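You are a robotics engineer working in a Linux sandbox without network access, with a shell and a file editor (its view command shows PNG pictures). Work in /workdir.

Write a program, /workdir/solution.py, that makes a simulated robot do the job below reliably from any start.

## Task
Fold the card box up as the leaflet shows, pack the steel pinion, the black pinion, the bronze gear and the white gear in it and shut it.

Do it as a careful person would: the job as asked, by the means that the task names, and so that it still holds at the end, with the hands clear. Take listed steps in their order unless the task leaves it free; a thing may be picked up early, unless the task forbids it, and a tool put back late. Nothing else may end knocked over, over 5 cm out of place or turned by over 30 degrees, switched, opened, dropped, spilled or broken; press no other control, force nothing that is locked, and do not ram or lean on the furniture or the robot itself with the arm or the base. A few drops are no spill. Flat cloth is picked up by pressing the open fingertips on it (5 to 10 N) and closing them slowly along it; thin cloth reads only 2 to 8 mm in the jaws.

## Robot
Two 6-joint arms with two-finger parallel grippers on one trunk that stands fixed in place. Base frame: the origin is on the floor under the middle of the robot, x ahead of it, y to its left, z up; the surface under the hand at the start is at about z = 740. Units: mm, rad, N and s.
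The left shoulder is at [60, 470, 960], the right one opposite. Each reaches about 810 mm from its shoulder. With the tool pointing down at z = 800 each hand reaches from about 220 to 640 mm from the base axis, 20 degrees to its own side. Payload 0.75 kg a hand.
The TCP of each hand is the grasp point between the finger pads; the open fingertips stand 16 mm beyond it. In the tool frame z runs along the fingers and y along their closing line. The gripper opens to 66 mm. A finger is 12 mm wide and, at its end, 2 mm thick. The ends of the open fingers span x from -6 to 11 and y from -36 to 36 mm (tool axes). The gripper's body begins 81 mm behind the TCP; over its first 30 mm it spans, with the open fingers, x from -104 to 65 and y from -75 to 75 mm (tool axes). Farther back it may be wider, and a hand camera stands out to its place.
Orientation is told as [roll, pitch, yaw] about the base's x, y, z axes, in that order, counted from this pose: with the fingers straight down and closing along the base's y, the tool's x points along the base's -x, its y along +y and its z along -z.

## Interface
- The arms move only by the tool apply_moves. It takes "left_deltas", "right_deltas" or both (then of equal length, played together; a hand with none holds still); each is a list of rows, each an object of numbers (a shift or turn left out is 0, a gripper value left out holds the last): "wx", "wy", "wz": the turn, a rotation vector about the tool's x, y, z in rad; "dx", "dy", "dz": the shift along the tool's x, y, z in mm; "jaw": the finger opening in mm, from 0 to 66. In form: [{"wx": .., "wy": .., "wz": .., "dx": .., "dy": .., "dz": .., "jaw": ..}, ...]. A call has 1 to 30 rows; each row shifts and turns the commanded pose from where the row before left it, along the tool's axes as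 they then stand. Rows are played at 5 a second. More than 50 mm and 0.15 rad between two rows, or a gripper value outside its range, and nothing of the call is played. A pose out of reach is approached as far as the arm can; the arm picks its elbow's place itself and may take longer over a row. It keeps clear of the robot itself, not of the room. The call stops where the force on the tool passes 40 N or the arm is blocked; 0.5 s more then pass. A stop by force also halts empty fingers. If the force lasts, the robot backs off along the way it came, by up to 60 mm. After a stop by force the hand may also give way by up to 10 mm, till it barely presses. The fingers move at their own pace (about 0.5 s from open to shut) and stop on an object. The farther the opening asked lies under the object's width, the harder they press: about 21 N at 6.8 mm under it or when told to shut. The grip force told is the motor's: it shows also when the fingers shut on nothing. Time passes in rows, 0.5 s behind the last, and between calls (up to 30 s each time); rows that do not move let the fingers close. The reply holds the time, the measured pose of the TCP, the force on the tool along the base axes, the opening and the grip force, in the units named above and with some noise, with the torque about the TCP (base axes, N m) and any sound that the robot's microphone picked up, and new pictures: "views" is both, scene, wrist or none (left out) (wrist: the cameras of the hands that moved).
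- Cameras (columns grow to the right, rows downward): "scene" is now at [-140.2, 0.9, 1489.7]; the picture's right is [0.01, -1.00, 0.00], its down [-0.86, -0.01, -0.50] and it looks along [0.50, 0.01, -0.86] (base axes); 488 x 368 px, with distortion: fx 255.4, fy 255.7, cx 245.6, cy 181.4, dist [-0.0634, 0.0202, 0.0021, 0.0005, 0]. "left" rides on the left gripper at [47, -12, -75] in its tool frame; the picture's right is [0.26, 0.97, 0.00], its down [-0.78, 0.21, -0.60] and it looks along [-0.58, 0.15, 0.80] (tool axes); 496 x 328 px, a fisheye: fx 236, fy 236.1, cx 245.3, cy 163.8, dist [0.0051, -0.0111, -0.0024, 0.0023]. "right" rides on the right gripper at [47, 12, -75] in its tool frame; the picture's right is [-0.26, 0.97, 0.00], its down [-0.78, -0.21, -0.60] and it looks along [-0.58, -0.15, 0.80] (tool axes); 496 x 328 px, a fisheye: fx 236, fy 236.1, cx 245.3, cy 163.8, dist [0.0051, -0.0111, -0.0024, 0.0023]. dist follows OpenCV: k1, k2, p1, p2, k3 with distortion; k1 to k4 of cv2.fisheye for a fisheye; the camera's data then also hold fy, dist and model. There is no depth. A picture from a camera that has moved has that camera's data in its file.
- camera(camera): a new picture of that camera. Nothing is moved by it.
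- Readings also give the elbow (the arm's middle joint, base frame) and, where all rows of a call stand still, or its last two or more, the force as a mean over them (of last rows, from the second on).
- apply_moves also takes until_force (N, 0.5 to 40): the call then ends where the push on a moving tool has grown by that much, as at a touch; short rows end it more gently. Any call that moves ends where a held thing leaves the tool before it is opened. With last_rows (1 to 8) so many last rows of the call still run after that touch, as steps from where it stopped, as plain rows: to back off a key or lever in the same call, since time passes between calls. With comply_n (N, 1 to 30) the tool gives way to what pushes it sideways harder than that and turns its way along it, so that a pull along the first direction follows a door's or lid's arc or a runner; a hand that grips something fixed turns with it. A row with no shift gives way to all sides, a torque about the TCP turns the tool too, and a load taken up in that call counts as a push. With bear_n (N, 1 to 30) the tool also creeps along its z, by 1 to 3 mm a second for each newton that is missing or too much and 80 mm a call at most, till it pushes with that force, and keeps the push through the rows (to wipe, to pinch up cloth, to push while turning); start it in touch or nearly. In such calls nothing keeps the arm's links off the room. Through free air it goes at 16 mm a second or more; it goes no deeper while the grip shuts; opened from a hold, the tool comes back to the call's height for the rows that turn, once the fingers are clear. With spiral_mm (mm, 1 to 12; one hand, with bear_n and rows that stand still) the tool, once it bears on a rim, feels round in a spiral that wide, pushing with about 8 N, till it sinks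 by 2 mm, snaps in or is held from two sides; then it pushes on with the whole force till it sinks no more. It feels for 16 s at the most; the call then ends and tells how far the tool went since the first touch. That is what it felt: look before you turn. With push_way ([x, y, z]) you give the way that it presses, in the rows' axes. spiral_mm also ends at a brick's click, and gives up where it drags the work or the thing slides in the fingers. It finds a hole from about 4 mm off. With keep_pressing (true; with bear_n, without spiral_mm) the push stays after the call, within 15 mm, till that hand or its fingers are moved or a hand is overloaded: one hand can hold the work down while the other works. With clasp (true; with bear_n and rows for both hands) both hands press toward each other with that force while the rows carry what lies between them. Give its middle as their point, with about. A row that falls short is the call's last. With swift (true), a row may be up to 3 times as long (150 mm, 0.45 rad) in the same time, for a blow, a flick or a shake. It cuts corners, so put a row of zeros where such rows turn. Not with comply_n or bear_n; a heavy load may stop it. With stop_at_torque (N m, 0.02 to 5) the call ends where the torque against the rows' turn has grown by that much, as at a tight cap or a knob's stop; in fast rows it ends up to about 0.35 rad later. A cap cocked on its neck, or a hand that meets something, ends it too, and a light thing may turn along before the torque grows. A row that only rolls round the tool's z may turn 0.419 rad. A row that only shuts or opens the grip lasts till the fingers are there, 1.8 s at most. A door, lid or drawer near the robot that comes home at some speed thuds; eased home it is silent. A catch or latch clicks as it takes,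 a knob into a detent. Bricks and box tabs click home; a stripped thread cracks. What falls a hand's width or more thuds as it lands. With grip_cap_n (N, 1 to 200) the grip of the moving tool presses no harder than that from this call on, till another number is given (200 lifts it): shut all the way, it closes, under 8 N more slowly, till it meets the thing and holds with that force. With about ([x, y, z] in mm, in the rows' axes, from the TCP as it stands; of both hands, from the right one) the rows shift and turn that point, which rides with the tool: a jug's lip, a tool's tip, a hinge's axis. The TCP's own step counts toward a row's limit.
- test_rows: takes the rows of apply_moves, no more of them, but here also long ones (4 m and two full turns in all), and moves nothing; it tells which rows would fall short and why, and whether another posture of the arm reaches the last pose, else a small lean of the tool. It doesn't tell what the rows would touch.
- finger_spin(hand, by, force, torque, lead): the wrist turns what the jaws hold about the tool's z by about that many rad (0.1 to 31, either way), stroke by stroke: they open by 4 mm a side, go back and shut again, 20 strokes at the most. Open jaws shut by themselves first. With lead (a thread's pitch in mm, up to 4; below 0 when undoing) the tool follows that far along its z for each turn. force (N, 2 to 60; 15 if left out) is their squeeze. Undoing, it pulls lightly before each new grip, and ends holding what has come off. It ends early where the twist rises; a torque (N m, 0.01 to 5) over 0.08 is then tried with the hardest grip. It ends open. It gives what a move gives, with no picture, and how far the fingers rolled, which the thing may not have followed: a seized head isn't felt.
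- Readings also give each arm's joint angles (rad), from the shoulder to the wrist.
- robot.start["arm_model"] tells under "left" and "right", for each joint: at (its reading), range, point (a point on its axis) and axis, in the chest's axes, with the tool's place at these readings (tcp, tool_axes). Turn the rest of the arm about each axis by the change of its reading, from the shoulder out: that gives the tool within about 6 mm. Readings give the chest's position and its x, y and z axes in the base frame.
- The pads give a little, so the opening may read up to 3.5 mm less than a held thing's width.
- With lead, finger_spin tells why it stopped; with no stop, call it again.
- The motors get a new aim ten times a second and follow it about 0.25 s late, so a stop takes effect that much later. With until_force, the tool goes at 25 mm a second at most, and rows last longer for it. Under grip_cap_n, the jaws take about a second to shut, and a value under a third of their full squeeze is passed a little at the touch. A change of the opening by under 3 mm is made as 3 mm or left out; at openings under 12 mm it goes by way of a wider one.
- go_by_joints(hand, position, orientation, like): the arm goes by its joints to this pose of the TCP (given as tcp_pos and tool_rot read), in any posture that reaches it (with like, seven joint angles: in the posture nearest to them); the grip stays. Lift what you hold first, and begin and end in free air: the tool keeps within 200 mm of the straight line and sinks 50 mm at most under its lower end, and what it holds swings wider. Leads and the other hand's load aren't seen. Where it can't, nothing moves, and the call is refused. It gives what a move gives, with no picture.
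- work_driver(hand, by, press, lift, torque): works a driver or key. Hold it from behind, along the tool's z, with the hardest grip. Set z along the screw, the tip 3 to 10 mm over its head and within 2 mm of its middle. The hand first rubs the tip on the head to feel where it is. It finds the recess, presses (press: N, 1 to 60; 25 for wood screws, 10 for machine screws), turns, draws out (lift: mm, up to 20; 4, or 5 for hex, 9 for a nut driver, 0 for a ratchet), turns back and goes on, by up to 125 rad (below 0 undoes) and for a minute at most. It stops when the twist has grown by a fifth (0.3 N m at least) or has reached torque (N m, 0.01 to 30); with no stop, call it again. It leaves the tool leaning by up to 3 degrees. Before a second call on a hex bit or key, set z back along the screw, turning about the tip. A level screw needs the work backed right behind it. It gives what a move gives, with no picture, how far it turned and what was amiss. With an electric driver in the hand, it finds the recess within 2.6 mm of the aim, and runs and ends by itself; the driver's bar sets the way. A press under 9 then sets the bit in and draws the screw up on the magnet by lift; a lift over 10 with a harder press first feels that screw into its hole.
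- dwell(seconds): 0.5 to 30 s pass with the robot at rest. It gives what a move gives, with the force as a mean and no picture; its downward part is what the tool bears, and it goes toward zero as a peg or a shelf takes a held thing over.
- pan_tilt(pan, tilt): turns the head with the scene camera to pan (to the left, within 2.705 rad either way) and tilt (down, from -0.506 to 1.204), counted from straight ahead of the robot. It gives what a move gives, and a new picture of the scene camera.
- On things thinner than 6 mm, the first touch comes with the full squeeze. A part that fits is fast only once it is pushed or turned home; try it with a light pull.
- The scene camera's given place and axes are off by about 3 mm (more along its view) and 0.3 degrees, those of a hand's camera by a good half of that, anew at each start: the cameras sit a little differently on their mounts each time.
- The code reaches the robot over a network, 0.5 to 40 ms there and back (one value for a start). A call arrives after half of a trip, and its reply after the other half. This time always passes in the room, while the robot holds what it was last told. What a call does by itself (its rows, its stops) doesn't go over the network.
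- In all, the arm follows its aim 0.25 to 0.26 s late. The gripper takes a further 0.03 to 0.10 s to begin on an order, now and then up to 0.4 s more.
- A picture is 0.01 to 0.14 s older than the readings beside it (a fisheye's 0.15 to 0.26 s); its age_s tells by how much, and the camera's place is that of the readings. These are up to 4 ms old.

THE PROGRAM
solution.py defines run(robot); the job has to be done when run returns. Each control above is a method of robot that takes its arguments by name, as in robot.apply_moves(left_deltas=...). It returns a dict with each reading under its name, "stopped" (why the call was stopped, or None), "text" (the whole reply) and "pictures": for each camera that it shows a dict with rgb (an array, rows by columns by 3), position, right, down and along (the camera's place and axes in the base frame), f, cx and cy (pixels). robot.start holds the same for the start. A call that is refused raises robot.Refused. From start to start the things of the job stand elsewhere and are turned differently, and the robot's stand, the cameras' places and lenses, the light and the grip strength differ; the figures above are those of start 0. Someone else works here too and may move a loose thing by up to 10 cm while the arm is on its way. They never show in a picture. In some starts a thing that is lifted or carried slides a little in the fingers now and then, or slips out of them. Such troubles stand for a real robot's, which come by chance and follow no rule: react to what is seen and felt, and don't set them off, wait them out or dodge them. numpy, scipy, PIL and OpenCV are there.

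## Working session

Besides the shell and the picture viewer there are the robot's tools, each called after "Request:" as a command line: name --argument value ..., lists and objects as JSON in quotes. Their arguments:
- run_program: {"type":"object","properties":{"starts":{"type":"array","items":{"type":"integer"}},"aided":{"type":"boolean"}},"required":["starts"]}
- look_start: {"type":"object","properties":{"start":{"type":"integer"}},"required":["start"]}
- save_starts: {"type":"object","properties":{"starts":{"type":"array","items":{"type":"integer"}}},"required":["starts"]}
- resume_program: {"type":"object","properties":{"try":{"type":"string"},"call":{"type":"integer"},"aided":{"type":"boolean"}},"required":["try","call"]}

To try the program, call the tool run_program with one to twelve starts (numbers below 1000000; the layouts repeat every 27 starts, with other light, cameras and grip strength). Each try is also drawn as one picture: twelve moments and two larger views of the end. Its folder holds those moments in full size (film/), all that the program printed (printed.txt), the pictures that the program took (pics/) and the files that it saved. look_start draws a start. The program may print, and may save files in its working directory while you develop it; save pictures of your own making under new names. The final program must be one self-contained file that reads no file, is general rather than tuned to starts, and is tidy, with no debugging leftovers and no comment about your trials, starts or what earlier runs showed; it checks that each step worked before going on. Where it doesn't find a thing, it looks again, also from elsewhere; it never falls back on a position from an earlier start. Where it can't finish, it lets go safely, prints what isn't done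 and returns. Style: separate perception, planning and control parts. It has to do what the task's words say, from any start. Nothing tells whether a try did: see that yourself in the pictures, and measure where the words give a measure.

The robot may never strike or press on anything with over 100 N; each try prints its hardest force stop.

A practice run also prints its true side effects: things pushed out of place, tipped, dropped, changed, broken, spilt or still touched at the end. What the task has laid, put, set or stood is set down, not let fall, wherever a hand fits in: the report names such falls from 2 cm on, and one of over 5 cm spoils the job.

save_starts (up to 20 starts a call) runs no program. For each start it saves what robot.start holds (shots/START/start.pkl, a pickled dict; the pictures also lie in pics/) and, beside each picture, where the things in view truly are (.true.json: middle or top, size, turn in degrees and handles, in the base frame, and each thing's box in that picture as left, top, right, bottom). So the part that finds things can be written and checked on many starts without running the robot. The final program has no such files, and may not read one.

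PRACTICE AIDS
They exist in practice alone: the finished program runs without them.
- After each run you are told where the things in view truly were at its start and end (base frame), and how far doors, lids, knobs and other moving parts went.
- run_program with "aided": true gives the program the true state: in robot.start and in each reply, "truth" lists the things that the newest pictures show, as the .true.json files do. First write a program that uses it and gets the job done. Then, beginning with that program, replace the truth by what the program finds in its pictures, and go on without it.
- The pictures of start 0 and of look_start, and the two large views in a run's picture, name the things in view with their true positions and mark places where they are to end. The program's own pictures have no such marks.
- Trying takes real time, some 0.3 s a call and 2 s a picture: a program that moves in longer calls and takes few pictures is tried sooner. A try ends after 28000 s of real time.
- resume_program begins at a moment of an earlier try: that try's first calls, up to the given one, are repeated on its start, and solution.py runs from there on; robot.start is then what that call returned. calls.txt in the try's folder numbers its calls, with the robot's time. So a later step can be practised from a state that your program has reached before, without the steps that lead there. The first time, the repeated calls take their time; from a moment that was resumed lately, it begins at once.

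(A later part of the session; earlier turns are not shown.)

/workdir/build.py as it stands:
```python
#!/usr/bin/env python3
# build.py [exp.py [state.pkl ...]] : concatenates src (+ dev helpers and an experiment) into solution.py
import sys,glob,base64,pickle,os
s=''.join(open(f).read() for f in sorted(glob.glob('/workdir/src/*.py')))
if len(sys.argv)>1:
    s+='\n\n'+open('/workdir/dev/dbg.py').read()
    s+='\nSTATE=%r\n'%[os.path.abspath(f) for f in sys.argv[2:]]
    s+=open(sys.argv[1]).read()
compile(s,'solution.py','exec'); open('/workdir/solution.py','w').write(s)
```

```bash
cd /workdir && ./build.py && cmp solution.py bak/solution_075.py && wc solution.py && ls runs | tail -5
```

```text
 1754 10160 81257 solution.py
072_start1010
073_start1002
074_start1002
074_start1005
074_start1010
```

Request:
run_program --starts '[1012,1013,1014,1015,1016,1017,1018,1019,1020,1021,1022,1023]'

```text
start 1012: the program ran to its end; ended at 1148 s after 586 calls; force stops 0; side effects: none; picture: runs/075_start1012/film.png
truly, at the start (base frame, mm): card box middle [368.0, -177.0, 741.0], turned 14.0 degrees; steel pinion middle [568.0, 171.0, 749.0], turned -148.0 degrees; card box inside top [368.0, -175.0, 743.0], turned 14.0 degrees; black pinion middle [603.0, 52.0, 749.0], turned -98.0 degrees; bronze gear middle [583.0, -49.0, 749.0], turned -64.0 degrees; white gear middle [568.0, -163.0, 749.0], turned -59.0 degrees; card box lid flap middle [295.0, 124.0, 741.0], turned to 0.0 degrees (shut 90.0, open 0.0); card box lid middle [318.0, 29.0, 741.0], turned to 0.0 degrees (shut 90.0, open 0.0); card box right lid wing middle [412.0, 55.0, 741.0], turned to 0.0 degrees (shut 90.0, open 0.0); card box left lid wing middle [223.0,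 9.0, 741.0], turned to 0.0 degrees (shut 90.0, open 0.0); card box front wall middle [394.0, -282.0, 741.0], turned to -0.0 degrees (shut 90.0, open 0.0); card box wall top middle [401.0, -311.0, 741.0], turned to -0.0 degrees (shut 90.0, open 0.0); card box inner wall middle [407.0, -340.0, 741.0], turned to -0.0 degrees (shut 90.0, open 0.0); card box left front ear middle [288.0, -307.0, 741.0], turned to -0.0 degrees (shut 90.0, open 0.0); card box back wall middle [343.0, -72.0, 741.0], turned to -0.0 degrees (shut 90.0, open 0.0); card box left side middle [263.0, -202.0, 741.0], turned to -0.0 degrees (shut 90.0, open 0.0)
truly, at the end (base frame, mm): steel pinion middle [323.0, 46.0, 752.0], turned -147.0 degrees
truly, parts that move: card box lid flap turns from 90 (shut) to 0 (open) degrees: 0 at the start, -39.2 to 122.5 on the way, 86.6 at the end; card box lid turns from 90 (shut) to 0 (open) degrees: 0 at the start, -6.7 to 93.1 on the way, 93.1 at the end; card box right lid wing turns from 90 (shut) to 0 (open) degrees: 0 at the start, 0 to 150.3 on the way, 89.1 at the end; card box left lid wing turns from 90 (shut) to 0 (open) degrees: 0 at the start, 0 to 151.2 on the way, 90.3 at the end; card box front wall turns from 90 (shut) to 0 (open) degrees: -0 at the start, -0.1 to 90.5 on the way, 89.5 at the end; card box wall top turns from 90 (shut) to 0 (open) degrees: -0 at the start, -0.2 to 97.8 on the way, 91.7 at the end; card box inner wall turns from 90 (shut) to 0 (open) degrees: -0 at the start, -0 to 98.8 on the way, 87.5 at the end; card box left front ear turns from 90 (shut) to 0 (open) degrees: -0 at the start, -67.2 to 147.6 on the way, 89.6 at the end
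The box is folded, packed and shut.

start 1013: the program ran to its end; ended at 1110 s after 579 calls; force stops 0; side effects: none; picture: runs/075_start1013/film.png
truly, at the start (base frame, mm): card box middle [350.0, -101.0, 741.0], turned 4.0 degrees; steel pinion middle [574.0, 145.0, 749.0], turned -79.0 degrees; card box inside top [350.0, -99.0, 743.0], turned 4.0 degrees; black pinion middle [527.0, 24.0, 749.0], turned 175.0 degrees; bronze gear middle [590.0, -94.0, 749.0], turned -72.0 degrees; white gear middle [546.0, -251.0, 749.0], turned -40.0 degrees; card box front wall middle [357.0, -209.0, 741.0], turned to -0.0 degrees (shut 90.0, open 0.0); card box lid middle [337.0, 110.0, 741.0], turned to 0.0 degrees (shut 90.0, open 0.0); card box wall top middle [359.0, -239.0, 741.0], turned to -0.0 degrees (shut 90.0, open 0.0); card box inner wall middle [361.0, -268.0, 741.0], turned to -0.0 degrees (shut 90.0, open 0.0); card box back wall middle [343.0, 7.0, 741.0], turned to -0.0 degrees (shut 90.0, open 0.0); card box right lid wing middle [434.0, 119.0, 741.0], turned to 0.0 degrees (shut 90.0, open 0.0); card box right front ear middle [465.0, -202.0, 741.0], turned to -0.0 degrees (shut 90.0, open 0.0); card box left lid wing middle [239.0, 107.0, 741.0], turned to 0.0 degrees (shut 90.0, open 0.0); card box left front ear middle [249.0, -215.0, 741.0], turned to -0.0 degrees (shut 90.0, open 0.0); card box right back ear middle [451.0, 13.0, 741.0], turned to 0.0 degrees (shut 90.0, open 0.0)
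truly, at the end (base frame, mm): black pinion middle [326.0, 43.0, 752.0], turned -178.0 degrees
truly, parts that move: card box front wall turns from 90 (shut) to 0 (open) degrees: -0 at the start, -0.1 to 90.5 on the way, 89.5 at the end; card box lid turns from 90 (shut) to 0 (open) degrees: 0 at the start, -10.3 to 93.6 on the way, 93.6 at the end; card box wall top turns from 90 (shut) to 0 (open) degrees: -0 at the start, -0.2 to 97.1 on the way, 91.7 at the end; card box inner wall turns from 90 (shut) to 0 (open) degrees: -0 at the start, -0 to 98.9 on the way, 87.5 at the end; card box back wall turns from 90 (shut) to 0 (open) degrees: -0 at the start, -1.3 to 90.6 on the way, 87.7 at the end; card box right lid wing turns from 90 (shut) to 0 (open) degrees: 0 at the start, 0 to 150.6 on the way, 89.2 at the end; card box right front ear turns from 90 (shut) to 0 (open) degrees: -0 at the start, -66.2 to 145.9 on the way, 89.6 at the end; card box left lid wing turns from 90 (shut) to 0 (open) degrees: 0 at the start, -0.1 to 150.2 on the way, 89.6 at the end
The box is folded, packed and shut.

start 1014: the program ran to its end; ended at 1121 s after 575 calls; force stops 0; side effects: none; picture: runs/075_start1014/film.png
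truly, at the start (base frame, mm): card box middle [310.0, -11.0, 741.0], turned 6.0 degrees; steel pinion middle [533.0, 94.0, 749.0], turned -93.0 degrees; card box inside top [310.0, -9.0, 743.0], turned 6.0 degrees; black pinion middle [562.0, 16.0, 749.0], turned 89.0 degrees; bronze gear middle [582.0, -62.0, 749.0], turned -84.0 degrees; white gear middle [530.0, -166.0, 749.0], turned -89.0 degrees; card box back wall middle [299.0, 97.0, 741.0], turned to -0.0 degrees (shut 90.0, open 0.0); card box right back ear middle [406.0, 108.0, 741.0], turned to 0.0 degrees (shut 90.0, open 0.0); card box lid middle [288.0, 199.0, 741.0], turned to 0.0 degrees (shut 90.0, open 0.0); card box right side middle [418.0, 1.0, 741.0], turned to -0.0 degrees (shut 90.0, open 0.0); card box wall top middle [325.0, -148.0, 741.0], turned to -0.0 degrees (shut 90.0, open 0.0); card box right lid wing middle [384.0, 213.0, 741.0], turned to 0.0 degrees (shut 90.0, open 0.0); card box inner wall middle [328.0, -177.0, 741.0], turned to -0.0 degrees (shut 90.0, open 0.0); card box front wall middle [322.0, -118.0, 741.0], turned to -0.0 degrees (shut 90.0, open 0.0); card box left back ear middle [192.0, 85.0, 741.0], turned to 0.0 degrees (shut 90.0, open 0.0); card box right front ear middle [429.0, -106.0, 741.0], turned to -0.0 degrees (shut 90.0, open 0.0)
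truly, at the end (base frame, mm): steel pinion middle [331.0, 43.0, 752.0], turned -95.0 degrees
truly, parts that move: card box back wall turns from 90 (shut) to 0 (open) degrees: -0 at the start, -1.2 to 90.6 on the way, 87.7 at the end; card box right back ear turns from 90 (shut) to 0 (open) degrees: 0 at the start, -62.1 to 145.8 on the way, 89.5 at the end; card box lid turns from 90 (shut) to 0 (open) degrees: 0 at the start, -1.7 to 94.2 on the way, 94.2 at the end; card box right side turns from 90 (shut) to 0 (open) degrees: -0 at the start, -0 to 156 on the way, 89.9 at the end; card box wall top turns from 90 (shut) to 0 (open) degrees: -0 at the start, -0.2 to 97.9 on the way, 90.6 at the end; card box right lid wing turns from 90 (shut) to 0 (open) degrees: 0 at the start, 0 to 151.8 on the way, 89.1 at the end; card box inner wall turns from 90 (shut) to 0 (open) degrees: -0 at the start, -0 to 98.6 on the way, 88.6 at the end; card box front wall turns from 90 (shut) to 0 (open) degrees: -0 at the start, -0.1 to 90.5 on the way, 89.5 at the end
The box is folded, packed and shut.

start 1015: the program ran to its end; ended at 1138 s after 581 calls; force stops 0; side effects: none; picture: runs/075_start1015/film.png
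truly, at the start (base frame, mm): card box middle [328.0, 12.0, 741.0], turned 15.0 degrees; steel pinion middle [513.0, 221.0, 749.0], turned -106.0 degrees; card box inside top [328.0, 14.0, 743.0], turned 15.0 degrees; black pinion middle [554.0, 144.0, 749.0], turned -82.0 degrees; bronze gear middle [547.0, 25.0, 749.0], turned 134.0 degrees; white gear middle [550.0, -78.0, 749.0], turned -26.0 degrees; card box inner wall middle [372.0, -150.0, 741.0], turned to -0.0 degrees (shut 90.0, open 0.0); card box wall top middle [365.0, -121.0, 741.0], turned to -0.0 degrees (shut 90.0, open 0.0); card box front wall middle [357.0, -93.0, 741.0], turned to -0.0 degrees (shut 90.0, open 0.0); card box right front ear middle [461.0, -63.0, 741.0], turned to -0.0 degrees (shut 90.0, open 0.0); card box left front ear middle [252.0, -120.0, 741.0], turned to -0.0 degrees (shut 90.0, open 0.0); card box right back ear middle [404.0, 144.0, 741.0], turned to 0.0 degrees (shut 90.0, open 0.0); card box right lid wing middle [366.0, 245.0, 741.0], turned to 0.0 degrees (shut 90.0, open 0.0); card box back wall middle [300.0, 116.0, 741.0], turned to -0.0 degrees (shut 90.0, open 0.0); card box lid middle [272.0, 216.0, 741.0], turned to 0.0 degrees (shut 90.0, open 0.0); card box right side middle [432.0, 40.0, 741.0], turned to -0.0 degrees (shut 90.0, open 0.0)
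truly, at the end (base frame, mm): steel pinion middle [326.0, -6.0, 752.0], turned -106.0 degrees
truly, parts that move: card box inner wall turns from 90 (shut) to 0 (open) degrees: -0 at the start, -0 to 98.4 on the way, 89 at the end; card box wall top turns from 90 (shut) to 0 (open) degrees: -0 at the start, -0.1 to 97.8 on the way, 90.3 at the end; card box front wall turns from 90 (shut) to 0 (open) degrees: -0 at the start, -0.1 to 90.5 on the way, 89.5 at the end; card box right front ear turns from 90 (shut) to 0 (open) degrees: -0 at the start, -55.4 to 146.8 on the way, 89.6 at the end; card box left front ear turns from 90 (shut) to 0 (open) degrees: -0 at the start, -62 to 147.5 on the way, 89.6 at the end; card box right back ear turns from 90 (shut) to 0 (open) degrees: 0 at the start, -55.4 to 146.2 on the way, 89.6 at the end; card box right lid wing turns from 90 (shut) to 0 (open) degrees: 0 at the start, 0 to 151.2 on the way, 89 at the end; card box back wall turns from 90 (shut) to 0 (open) degrees: -0 at the start, -1.8 to 90.7 on the way, 87.7 at the end
The box is folded, packed and shut.

start 1016: the program ran to its end; ended at 1225 s after 654 calls; force stops 2, the hardest at 43 N; side effects: none; picture: runs/075_start1016/film.png
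truly, at the start (base frame, mm): card box middle [316.0, 78.0, 741.0], turned 33.0 degrees; steel pinion middle [522.0, 225.0, 749.0], turned -134.0 degrees; card box inside top [315.0, 79.0, 743.0], turned 33.0 degrees; black pinion middle [506.0, 82.0, 749.0], turned 122.0 degrees; bronze gear middle [513.0, -49.0, 749.0], turned -73.0 degrees; white gear middle [538.0, -154.0, 749.0], turned -90.0 degrees; card box left front ear middle [286.0, -71.0, 741.0], turned to -0.0 degrees (shut 90.0, open 0.0); card box inner wall middle [409.0, -62.0, 741.0], turned to -0.0 degrees (shut 90.0, open 0.0); card box wall top middle [392.0, -37.0, 741.0], turned to -0.0 degrees (shut 90.0, open 0.0); card box front wall middle [376.0, -12.0, 741.0], turned to -0.0 degrees (shut 90.0, open 0.0); card box right back ear middle [347.0, 227.0, 741.0], turned to 0.0 degrees (shut 90.0, open 0.0); card box right lid wing middle [279.0, 311.0, 741.0], turned to 0.0 degrees (shut 90.0, open 0.0); card box left side middle [226.0, 18.0, 741.0], turned to -0.0 degrees (shut 90.0, open 0.0); card box right side middle [407.0, 138.0, 741.0], turned to -0.0 degrees (shut 90.0, open 0.0); card box right front ear middle [466.0, 48.0, 741.0], turned to -0.0 degrees (shut 90.0, open 0.0); card box back wall middle [257.0, 168.0, 741.0], turned to -0.0 degrees (shut 90.0, open 0.0)
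truly, at the end (base frame, mm): steel pinion middle [312.0, -32.0, 752.0], turned -133.0 degrees; bronze gear middle [464.0, -428.0, 749.0], turned -76.0 degrees
truly, parts that move: card box left front ear turns from 90 (shut) to 0 (open) degrees: -0 at the start, -57.5 to 147.5 on the way, 89.6 at the end; card box inner wall turns from 90 (shut) to 0 (open) degrees: -0 at the start, -0 to 98.9 on the way, 88.7 at the end; card box wall top turns from 90 (shut) to 0 (open) degrees: -0 at the start, -0.1 to 97.5 on the way, 90.6 at the end; card box front wall turns from 90 (shut) to 0 (open) degrees: -0 at the start, -0.1 to 90.5 on the way, 89.5 at the end; card box right back ear turns from 90 (shut) to 0 (open) degrees: 0 at the start, -70 to 146.9 on the way, 89.5 at the end; card box right lid wing turns from 90 (shut) to 0 (open) degrees: 0 at the start, 0 to 151.7 on the way, 89.2 at the end; card box left side turns from 90 (shut) to 0 (open) degrees: -0 at the start, -0 to 154.5 on the way, 90 at the end; card box right side turns from 90 (shut) to 0 (open) degrees: -0 at the start, -0 to 158.3 on the way, 90.5 at the end
packing the gears: no gear is in the fingers
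packing the gears: stopped in row 6 (right hand): the held thing left the tool; the commanded pose is now the measured one
packing the gears: stopped in row 3 (right hand): the force on the tool passed its limit at 43 N (the readings are from after the stop); the commanded pose is now the measured one
packing the gears: stopped in row 3 (right hand): the force on the tool passed its limit at 40 N (the readings are from after the stop); the commanded pose is now the measured one
The box is folded, packed and shut.

start 1017: the program ran to its end; ended at 1106 s after 579 calls; force stops 0; side effects: none; picture: runs/075_start1017/film.png
truly, at the start (base frame, mm): card box middle [269.0, -22.0, 741.0], turned -17.0 degrees; steel pinion middle [494.0, -222.0, 749.0], turned 72.0 degrees; card box inside top [269.0, -20.0, 743.0], turned -17.0 degrees; black pinion middle [507.0, 32.0, 749.0], turned -69.0 degrees; bronze gear middle [487.0, 114.0, 749.0], turned 65.0 degrees; white gear middle [456.0, -102.0, 749.0], turned 82.0 degrees; card box back wall middle [301.0, 82.0, 741.0], turned to -0.0 degrees (shut 90.0, open 0.0); card box left back ear middle [197.0, 113.0, 741.0], turned to 0.0 degrees (shut 90.0, open 0.0); card box right front ear middle [340.0, -157.0, 741.0], turned to -0.0 degrees (shut 90.0, open 0.0); card box lid middle [331.0, 180.0, 741.0], turned to 0.0 degrees (shut 90.0, open 0.0); card box right back ear middle [404.0, 49.0, 741.0], turned to 0.0 degrees (shut 90.0, open 0.0); card box left side middle [165.0, 10.0, 741.0], turned to -0.0 degrees (shut 90.0, open 0.0); card box front wall middle [237.0, -125.0, 741.0], turned to -0.0 degrees (shut 90.0, open 0.0); card box wall top middle [228.0, -154.0, 741.0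], turned to -0.0 degrees (shut 90.0, open 0.0); card box left lid wing middle [239.0, 212.0, 741.0], turned to 0.0 degrees (shut 90.0, open 0.0); card box inner wall middle [219.0, -182.0, 741.0], turned to -0.0 degrees (shut 90.0, open 0.0)
truly, at the end (base frame, mm): bronze gear middle [330.0, 48.0, 752.0], turned 65.0 degrees
truly, parts that move: card box back wall turns from 90 (shut) to 0 (open) degrees: -0 at the start, -1.4 to 90.6 on the way, 87.6 at the end; card box left back ear turns from 90 (shut) to 0 (open) degrees: 0 at the start, -69 to 147.2 on the way, 89.5 at the end; card box right front ear turns from 90 (shut) to 0 (open) degrees: -0 at the start, -71 to 146.3 on the way, 89.6 at the end; card box lid turns from 90 (shut) to 0 (open) degrees: 0 at the start, -2.2 to 92.4 on the way, 92.4 at the end; card box right back ear turns from 90 (shut) to 0 (open) degrees: 0 at the start, -70.9 to 146 on the way, 89.5 at the end; card box left side turns from 90 (shut) to 0 (open) degrees: -0 at the start, -0 to 158.2 on the way, 89.9 at the end; card box front wall turns from 90 (shut) to 0 (open) degrees: -0 at the start, -0.1 to 90.5 on the way, 89.5 at the end; card box wall top turns from 90 (shut) to 0 (open) degrees: -0 at the start, -0.3 to 97.7 on the way, 91.7 at the end
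The box is folded, packed and shut.

start 1018: the program ran to its end; ended at 1131 s after 590 calls; force stops 0; side effects: none; picture: runs/075_start1018/film.png
truly, at the start (base frame, mm): card box middle [330.0, -117.0, 741.0], turned -16.0 degrees; steel pinion middle [518.0, 217.0, 749.0], turned 156.0 degrees; card box inside top [331.0, -116.0, 743.0], turned -16.0 degrees; black pinion middle [549.0, 77.0, 749.0], turned -112.0 degrees; bronze gear middle [551.0, -3.0, 749.0], turned 179.0 degrees; white gear middle [529.0, -175.0, 749.0], turned -103.0 degrees; card box left lid wing middle [296.0, 116.0, 741.0], turned to 0.0 degrees (shut 90.0, open 0.0); card box lid middle [388.0, 86.0, 741.0], turned to 0.0 degrees (shut 90.0, open 0.0); card box lid flap middle [415.0, 180.0, 741.0], turned to 0.0 degrees (shut 90.0, open 0.0); card box back wall middle [360.0, -13.0, 741.0], turned to -0.0 degrees (shut 90.0, open 0.0); card box left back ear middle [256.0, 16.0, 741.0], turned to 0.0 degrees (shut 90.0, open 0.0); card box right lid wing middle [483.0, 62.0, 741.0], turned to 0.0 degrees (shut 90.0, open 0.0); card box front wall middle [301.0, -221.0, 741.0], turned to -0.0 degrees (shut 90.0, open 0.0); card box right front ear middle [405.0, -250.0, 741.0], turned to -0.0 degrees (shut 90.0, open 0.0); card box wall top middle [292.0, -250.0, 741.0], turned to -0.0 degrees (shut 90.0, open 0.0); card box inner wall middle [284.0, -278.0, 741.0], turned to -0.0 degrees (shut 90.0, open 0.0)
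truly, at the end (base frame, mm): steel pinion middle [321.0, 45.0, 752.0], turned 157.0 degrees
truly, parts that move: card box left lid wing turns from 90 (shut) to 0 (open) degrees: 0 at the start, 0 to 151.5 on the way, 89.3 at the end; card box lid turns from 90 (shut) to 0 (open) degrees: 0 at the start, -1.6 to 92.5 on the way, 92.5 at the end; card box lid flap turns from 90 (shut) to 0 (open) degrees: 0 at the start, -37.4 to 112.1 on the way, 87.2 at the end; card box back wall turns from 90 (shut) to 0 (open) degrees: -0 at the start, -1.8 to 90.5 on the way, 87.6 at the end; card box left back ear turns from 90 (shut) to 0 (open) degrees: 0 at the start, -58.2 to 145.6 on the way, 85.7 at the end; card box right lid wing turns from 90 (shut) to 0 (open) degrees: 0 at the start, 0 to 152.2 on the way, 89.1 at the end; card box front wall turns from 90 (shut) to 0 (open) degrees: -0 at the start, -0.1 to 90.5 on the way, 89.5 at the end; card box right front ear turns from 90 (shut) to 0 (open) degrees: -0 at the start, -70.7 to 146.6 on the way, 89.6 at the end
setting the gears aside: stopped in row 8 (left hand): the held thing left the tool; the commanded pose is now the measured one
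setting the gears aside: stopped in row 5 (right hand): the held thing left the tool; the commanded pose is now the measured one
The box is folded, packed and shut.

start 1019: the program ran to its end; ended at 1131 s after 592 calls; force stops 0; side effects: none; picture: runs/075_start1019/film.png
truly, at the start (base frame, mm): card box middle [339.0, -81.0, 741.0], turned 1.0 degrees; steel pinion middle [497.0, 198.0, 749.0], turned 14.0 degrees; card box inside top [339.0, -79.0, 743.0], turned 1.0 degrees; black pinion middle [498.0, 93.0, 749.0], turned -64.0 degrees; bronze gear middle [505.0, -22.0, 749.0], turned -8.0 degrees; white gear middle [534.0, -116.0, 749.0], turned -58.0 degrees; card box front wall middle [341.0, -189.0, 741.0], turned to -0.0 degrees (shut 90.0, open 0.0); card box wall top middle [341.0, -219.0, 741.0], turned to -0.0 degrees (shut 90.0, open 0.0); card box right front ear middle [449.0, -186.0, 741.0], turned to -0.0 degrees (shut 90.0, open 0.0); card box inner wall middle [342.0, -248.0, 741.0], turned to -0.0 degrees (shut 90.0, open 0.0); card box right side middle [447.0, -79.0, 741.0], turned to -0.0 degrees (shut 90.0, open 0.0); card box left front ear middle [233.0, -190.0, 741.0], turned to -0.0 degrees (shut 90.0, open 0.0); card box lid middle [336.0, 131.0, 741.0], turned to 0.0 degrees (shut 90.0, open 0.0); card box lid flap middle [334.0, 229.0, 741.0], turned to 0.0 degrees (shut 90.0, open 0.0); card box left lid wing middle [238.0, 132.0, 741.0], turned to 0.0 degrees (shut 90.0, open 0.0); card box left side middle [231.0, -82.0, 741.0], turned to -0.0 degrees (shut 90.0, open 0.0)
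truly, at the end (base frame, mm): steel pinion middle [325.0, 41.0, 752.0], turned 16.0 degrees
truly, parts that move: card box front wall turns from 90 (shut) to 0 (open) degrees: -0 at the start, -0.1 to 90.5 on the way, 89.5 at the end; card box wall top turns from 90 (shut) to 0 (open) degrees: -0 at the start, -0.3 to 97.5 on the way, 90.7 at the end; card box right front ear turns from 90 (shut) to 0 (open) degrees: -0 at the start, -43.2 to 146.2 on the way, 89.6 at the end; card box inner wall turns from 90 (shut) to 0 (open) degrees: -0 at the start, -0 to 98.9 on the way, 88.6 at the end; card box right side turns from 90 (shut) to 0 (open) degrees: -0 at the start, -0 to 150.5 on the way, 90.6 at the end; card box left front ear turns from 90 (shut) to 0 (open) degrees: -0 at the start, -62.8 to 147.5 on the way, 89.6 at the end; card box lid turns from 90 (shut) to 0 (open) degrees: 0 at the start, -2 to 92.4 on the way, 92.3 at the end; card box lid flap turns from 90 (shut) to 0 (open) degrees: 0 at the start, -36.4 to 114.2 on the way, 87.4 at the end
The box is folded, packed and shut.

start 1020: the program ran to its end; ended at 1166 s after 609 calls; force stops 0; side effects: none; picture: runs/075_start1020/film.png
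truly, at the start (base frame, mm): card box middle [327.0, -9.0, 741.0], turned -27.0 degrees; steel pinion middle [569.0, 97.0, 749.0], turned 27.0 degrees; card box inside top [328.0, -8.0, 743.0], turned -27.0 degrees; black pinion middle [557.0, 198.0, 749.0], turned -14.0 degrees; bronze gear middle [545.0, -72.0, 749.0], turned 109.0 degrees; white gear middle [556.0, -229.0, 749.0], turned 121.0 degrees; card box left lid wing middle [337.0, 226.0, 741.0], turned to 0.0 degrees (shut 90.0, open 0.0); card box lid middle [422.0, 179.0, 741.0], turned to -0.0 degrees (shut 90.0, open 0.0); card box back wall middle [376.0, 87.0, 741.0], turned to -0.0 degrees (shut 90.0, open 0.0); card box lid flap middle [466.0, 267.0, 741.0], turned to 0.0 degrees (shut 90.0, open 0.0); card box left back ear middle [279.0, 135.0, 741.0], turned to 0.0 degrees (shut 90.0, open 0.0); card box right lid wing middle [511.0, 138.0, 741.0], turned to 0.0 degrees (shut 90.0, open 0.0); card box right front ear middle [375.0, -154.0, 741.0], turned to -0.0 degrees (shut 90.0, open 0.0); card box front wall middle [278.0, -106.0, 741.0], turned to -0.0 degrees (shut 90.0, open 0.0); card box wall top middle [265.0, -133.0, 741.0], turned to 0.0 degrees (shut 90.0, open 0.0); card box inner wall middle [251.0, -159.0, 741.0], turned to 0.0 degrees (shut 90.0, open 0.0)
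truly, at the end (base frame, mm): black pinion middle [335.0, 39.0, 752.0], turned -11.0 degrees
truly, parts that move: card box left lid wing turns from 90 (shut) to 0 (open) degrees: 0 at the start, 0 to 150.7 on the way, 89.6 at the end; card box lid turns from 90 (shut) to 0 (open) degrees: -0 at the start, -3.2 to 91.2 on the way, 91.1 at the end; card box back wall turns from 90 (shut) to 0 (open) degrees: -0 at the start, -0.9 to 90.6 on the way, 87.5 at the end; card box lid flap turns from 90 (shut) to 0 (open) degrees: 0 at the start, -38.2 to 118.5 on the way, 88.4 at the end; card box left back ear turns from 90 (shut) to 0 (open) degrees: 0 at the start, -67.3 to 146.8 on the way, 86.6 at the end; card box right lid wing turns from 90 (shut) to 0 (open) degrees: 0 at the start, 0 to 151.1 on the way, 89.1 at the end; card box right front ear turns from 90 (shut) to 0 (open) degrees: -0 at the start, -62.1 to 146 on the way, 89.6 at the end; card box front wall turns from 90 (shut) to 0 (open) degrees: -0 at the start, -0.1 to 90.5 on the way, 89.5 at the end
setting the gears aside: no gear is in the fingers
The box is folded, packed and shut.

start 1021: the program ran to its end; ended at 1165 s after 598 calls; force stops 0; side effects: none; picture: runs/075_start1021/film.png
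truly, at the start (base frame, mm): card box middle [321.0, -93.0, 741.0], turned -1.0 degrees; steel pinion middle [515.0, 148.0, 749.0], turned -117.0 degrees; card box inside top [321.0, -91.0, 743.0], turned -1.0 degrees; black pinion middle [507.0, 50.0, 749.0], turned 58.0 degrees; bronze gear middle [513.0, -46.0, 749.0], turned -88.0 degrees; white gear middle [531.0, -189.0, 749.0], turned 155.0 degrees; card box lid middle [323.0, 119.0, 741.0], turned to 0.0 degrees (shut 90.0, open 0.0); card box back wall middle [322.0, 16.0, 741.0], turned to -0.0 degrees (shut 90.0, open 0.0); card box right lid wing middle [421.0, 121.0, 741.0], turned to 0.0 degrees (shut 90.0, open 0.0); card box right front ear middle [428.0, -201.0, 741.0], turned to -0.0 degrees (shut 90.0, open 0.0); card box front wall middle [320.0, -201.0, 741.0], turned to -0.0 degrees (shut 90.0, open 0.0); card box wall top middle [320.0, -231.0, 741.0], turned to -0.0 degrees (shut 90.0, open 0.0); card box left lid wing middle [226.0, 123.0, 741.0], turned to 0.0 degrees (shut 90.0, open 0.0); card box right back ear middle [430.0, 14.0, 741.0], turned to 0.0 degrees (shut 90.0, open 0.0); card box lid flap middle [324.0, 217.0, 741.0], turned to 0.0 degrees (shut 90.0, open 0.0); card box right side middle [429.0, -94.0, 741.0], turned to -0.0 degrees (shut 90.0, open 0.0)
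truly, at the end (base frame, mm): steel pinion middle [329.0, 32.0, 752.0], turned -117.0 degrees
truly, parts that move: card box lid turns from 90 (shut) to 0 (open) degrees: 0 at the start, -2.2 to 91.1 on the way, 91 at the end; card box back wall turns from 90 (shut) to 0 (open) degrees: -0 at the start, -1.3 to 90.5 on the way, 87.5 at the end; card box right lid wing turns from 90 (shut) to 0 (open) degrees: 0 at the start, 0 to 151.2 on the way, 88.7 at the end; card box right front ear turns from 90 (shut) to 0 (open) degrees: -0 at the start, -36.1 to 146.2 on the way, 89.6 at the end; card box front wall turns from 90 (shut) to 0 (open) degrees: -0 at the start, -0.2 to 90.5 on the way, 89.5 at the end; card box wall top turns from 90 (shut) to 0 (open) degrees: -0 at the start, -0.2 to 97.8 on the way, 91.2 at the end; card box left lid wing turns from 90 (shut) to 0 (open) degrees: 0 at the start, 0 to 152.1 on the way, 89.6 at the end; card box right back ear turns from 90 (shut) to 0 (open) degrees: 0 at the start, -36.1 to 147.9 on the way, 89.5 at the end
setting the gears aside: no gear is in the fingers
The box is folded, packed and shut.

start 1022: the program ran to its end; ended at 1146 s after 594 calls; force stops 0; side effects: none; picture: runs/075_start1022/film.png
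truly, at the start (base frame, mm): card box middle [347.0, 82.0, 741.0], turned -25.0 degrees; steel pinion middle [577.0, 219.0, 749.0], turned -61.0 degrees; card box inside top [348.0, 83.0, 743.0], turned -25.0 degrees; black pinion middle [565.0, 126.0, 749.0], turned 65.0 degrees; bronze gear middle [545.0, 36.0, 749.0], turned 146.0 degrees; white gear middle [567.0, -104.0, 749.0], turned -95.0 degrees; card box back wall middle [392.0, 180.0, 741.0], turned to -0.0 degrees (shut 90.0, open 0.0); card box left back ear middle [294.0, 225.0, 741.0], turned to 0.0 degrees (shut 90.0, open 0.0); card box lid middle [435.0, 274.0, 741.0], turned to 0.0 degrees (shut 90.0, open 0.0); card box right back ear middle [490.0, 135.0, 741.0], turned to 0.0 degrees (shut 90.0, open 0.0); card box left lid wing middle [348.0, 318.0, 741.0], turned to 0.0 degrees (shut 90.0, open 0.0); card box left side middle [249.0, 127.0, 741.0], turned to -0.0 degrees (shut 90.0, open 0.0); card box right lid wing middle [525.0, 237.0, 741.0], turned to 0.0 degrees (shut 90.0, open 0.0); card box right side middle [446.0, 37.0, 741.0], turned to -0.0 degrees (shut 90.0, open 0.0); card box inner wall middle [278.0, -71.0, 741.0], turned to -0.0 degrees (shut 90.0, open 0.0); card box wall top middle [290.0, -44.0, 741.0], turned to -0.0 degrees (shut 90.0, open 0.0)
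truly, at the end (base frame, mm): black pinion middle [327.0, -8.0, 752.0], turned 70.0 degrees
truly, parts that move: card box back wall turns from 90 (shut) to 0 (open) degrees: -0 at the start, -1 to 90.5 on the way, 87.7 at the end; card box left back ear turns from 90 (shut) to 0 (open) degrees: 0 at the start, -56.4 to 147.8 on the way, 89.5 at the end; card box lid turns from 90 (shut) to 0 (open) degrees: 0 at the start, -10.3 to 93.2 on the way, 93.2 at the end; card box right back ear turns from 90 (shut) to 0 (open) degrees: 0 at the start, -55.8 to 148.6 on the way, 89.5 at the end; card box left lid wing turns from 90 (shut) to 0 (open) degrees: 0 at the start, 0 to 151.2 on the way, 89.2 at the end; card box left side turns from 90 (shut) to 0 (open) degrees: -0 at the start, -0 to 154.2 on the way, 89.4 at the end; card box right lid wing turns from 90 (shut) to 0 (open) degrees: 0 at the start, 0 to 151.3 on the way, 89.1 at the end; card box right side turns from 90 (shut) to 0 (open) degrees: -0 at the start, -0 to 154.2 on the way, 89.4 at the end
The box is folded, packed and shut.

start 1023: the program ran to its end; ended at 1151 s after 597 calls; force stops 0; side effects: none; picture: runs/075_start1023/film.png
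truly, at the start (base frame, mm): card box middle [358.0, -7.0, 741.0], turned 32.0 degrees; steel pinion middle [533.0, 53.0, 749.0], turned -85.0 degrees; card box inside top [357.0, -6.0, 743.0], turned 32.0 degrees; black pinion middle [582.0, -14.0, 749.0], turned -164.0 degrees; bronze gear middle [559.0, -129.0, 749.0], turned 18.0 degrees; white gear middle [465.0, -240.0, 749.0], turned -149.0 degrees; card box left front ear middle [322.0, -156.0, 741.0], turned to -0.0 degrees (shut 90.0, open 0.0); card box inner wall middle [446.0, -150.0, 741.0], turned to -0.0 degrees (shut 90.0, open 0.0); card box wall top middle [430.0, -125.0, 741.0], turned to -0.0 degrees (shut 90.0, open 0.0); card box back wall middle [301.0, 85.0, 741.0], turned to -0.0 degrees (shut 90.0, open 0.0); card box front wall middle [415.0, -100.0, 741.0], turned to -0.0 degrees (shut 90.0, open 0.0); card box right back ear middle [393.0, 141.0, 741.0], turned to 0.0 degrees (shut 90.0, open 0.0); card box right side middle [450.0, 49.0, 741.0], turned to -0.0 degrees (shut 90.0, open 0.0); card box lid middle [247.0, 172.0, 741.0], turned to -0.0 degrees (shut 90.0, open 0.0); card box left back ear middle [210.0, 27.0, 741.0], turned to 0.0 degrees (shut 90.0, open 0.0); card box left side middle [266.0, -64.0, 741.0], turned to -0.0 degrees (shut 90.0, open 0.0)
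truly, at the end (base frame, mm): steel pinion middle [397.0, 38.0, 752.0], turned -84.0 degrees
truly, parts that move: card box left front ear turns from 90 (shut) to 0 (open) degrees: -0 at the start, -67.6 to 147 on the way, 89.6 at the end; card box inner wall turns from 90 (shut) to 0 (open) degrees: -0 at the start, -0 to 99 on the way, 87.9 at the end; card box wall top turns from 90 (shut) to 0 (open) degrees: -0 at the start, -0.2 to 97.8 on the way, 91.4 at the end; card box back wall turns from 90 (shut) to 0 (open) degrees: -0 at the start, -0.2 to 91 on the way, 87.7 at the end; card box front wall turns from 90 (shut) to 0 (open) degrees: -0 at the start, -0.1 to 90.5 on the way, 89.5 at the end; card box right back ear turns from 90 (shut) to 0 (open) degrees: 0 at the start, -42.6 to 145.8 on the way, 89.5 at the end; card box right side turns from 90 (shut) to 0 (open) degrees: -0 at the start, -0 to 150.5 on the way, 89.9 at the end; card box lid turns from 90 (shut) to 0 (open) degrees: -0 at the start, -1.8 to 94.5 on the way, 94.5 at the end
The box is folded, packed and shut.
```

View /workdir/runs/075_start1016/film.png

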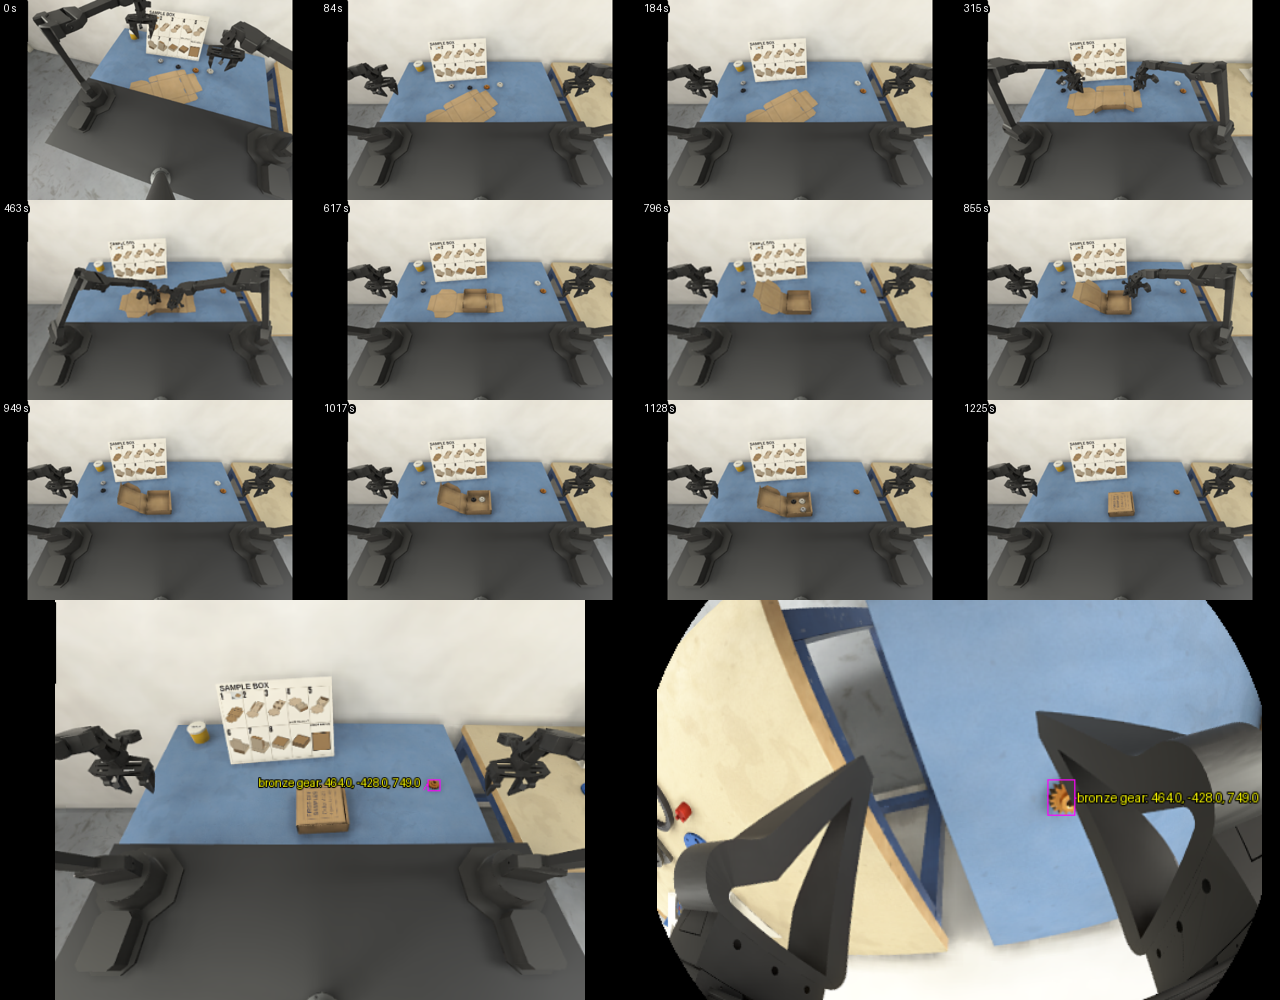

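```bash
cd /workdir && ls runs/075_start1016 && ls runs/075_start1016/pics | tail -60 | tr '\n' ' ' && grep -n -i "stopped\|force" runs/075_start1016/calls.txt | head -20; wc -l src/*.py
```

```text
calls.txt
film
film.png
pics
printed.txt
solution.py
413_scene.json 413_scene.png 433_scene.json 433_scene.png 435_right.json 435_right.png 438_scene.json 438_scene.png 458_scene.json 458_scene.png 460_scene.json 460_scene.png 482_scene.json 482_scene.png 484_scene.json 484_scene.png 506_scene.json 506_scene.png 508_scene.json 508_scene.png 529_scene.json 529_scene.png 531_left.json 531_left.png 544_scene.json 544_scene.png 546_right.json 546_right.png 554_scene.json 554_scene.png 556_right.json 556_right.png 570_scene.json 570_scene.png 572_left.json 572_left.png 589_scene.json 589_scene.png 591_right.json 591_right.png 606_scene.json 606_scene.png 608_right.json 608_right.png 621_scene.json 621_scene.png 623_right.json 623_right.png 644_scene.json 644_scene.png 646_right.json 646_right.png 667_scene.json 667_scene.png 669_scene.json 669_scene.png 691_scene.json 691_scene.png 693_right.json 693_right.png   224 src/a_geometry.py
  332 src/b_perception.py
  237 src/c_control.py
  291 src/d_plan.py
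  670 src/e_job.py
 1754 total
```

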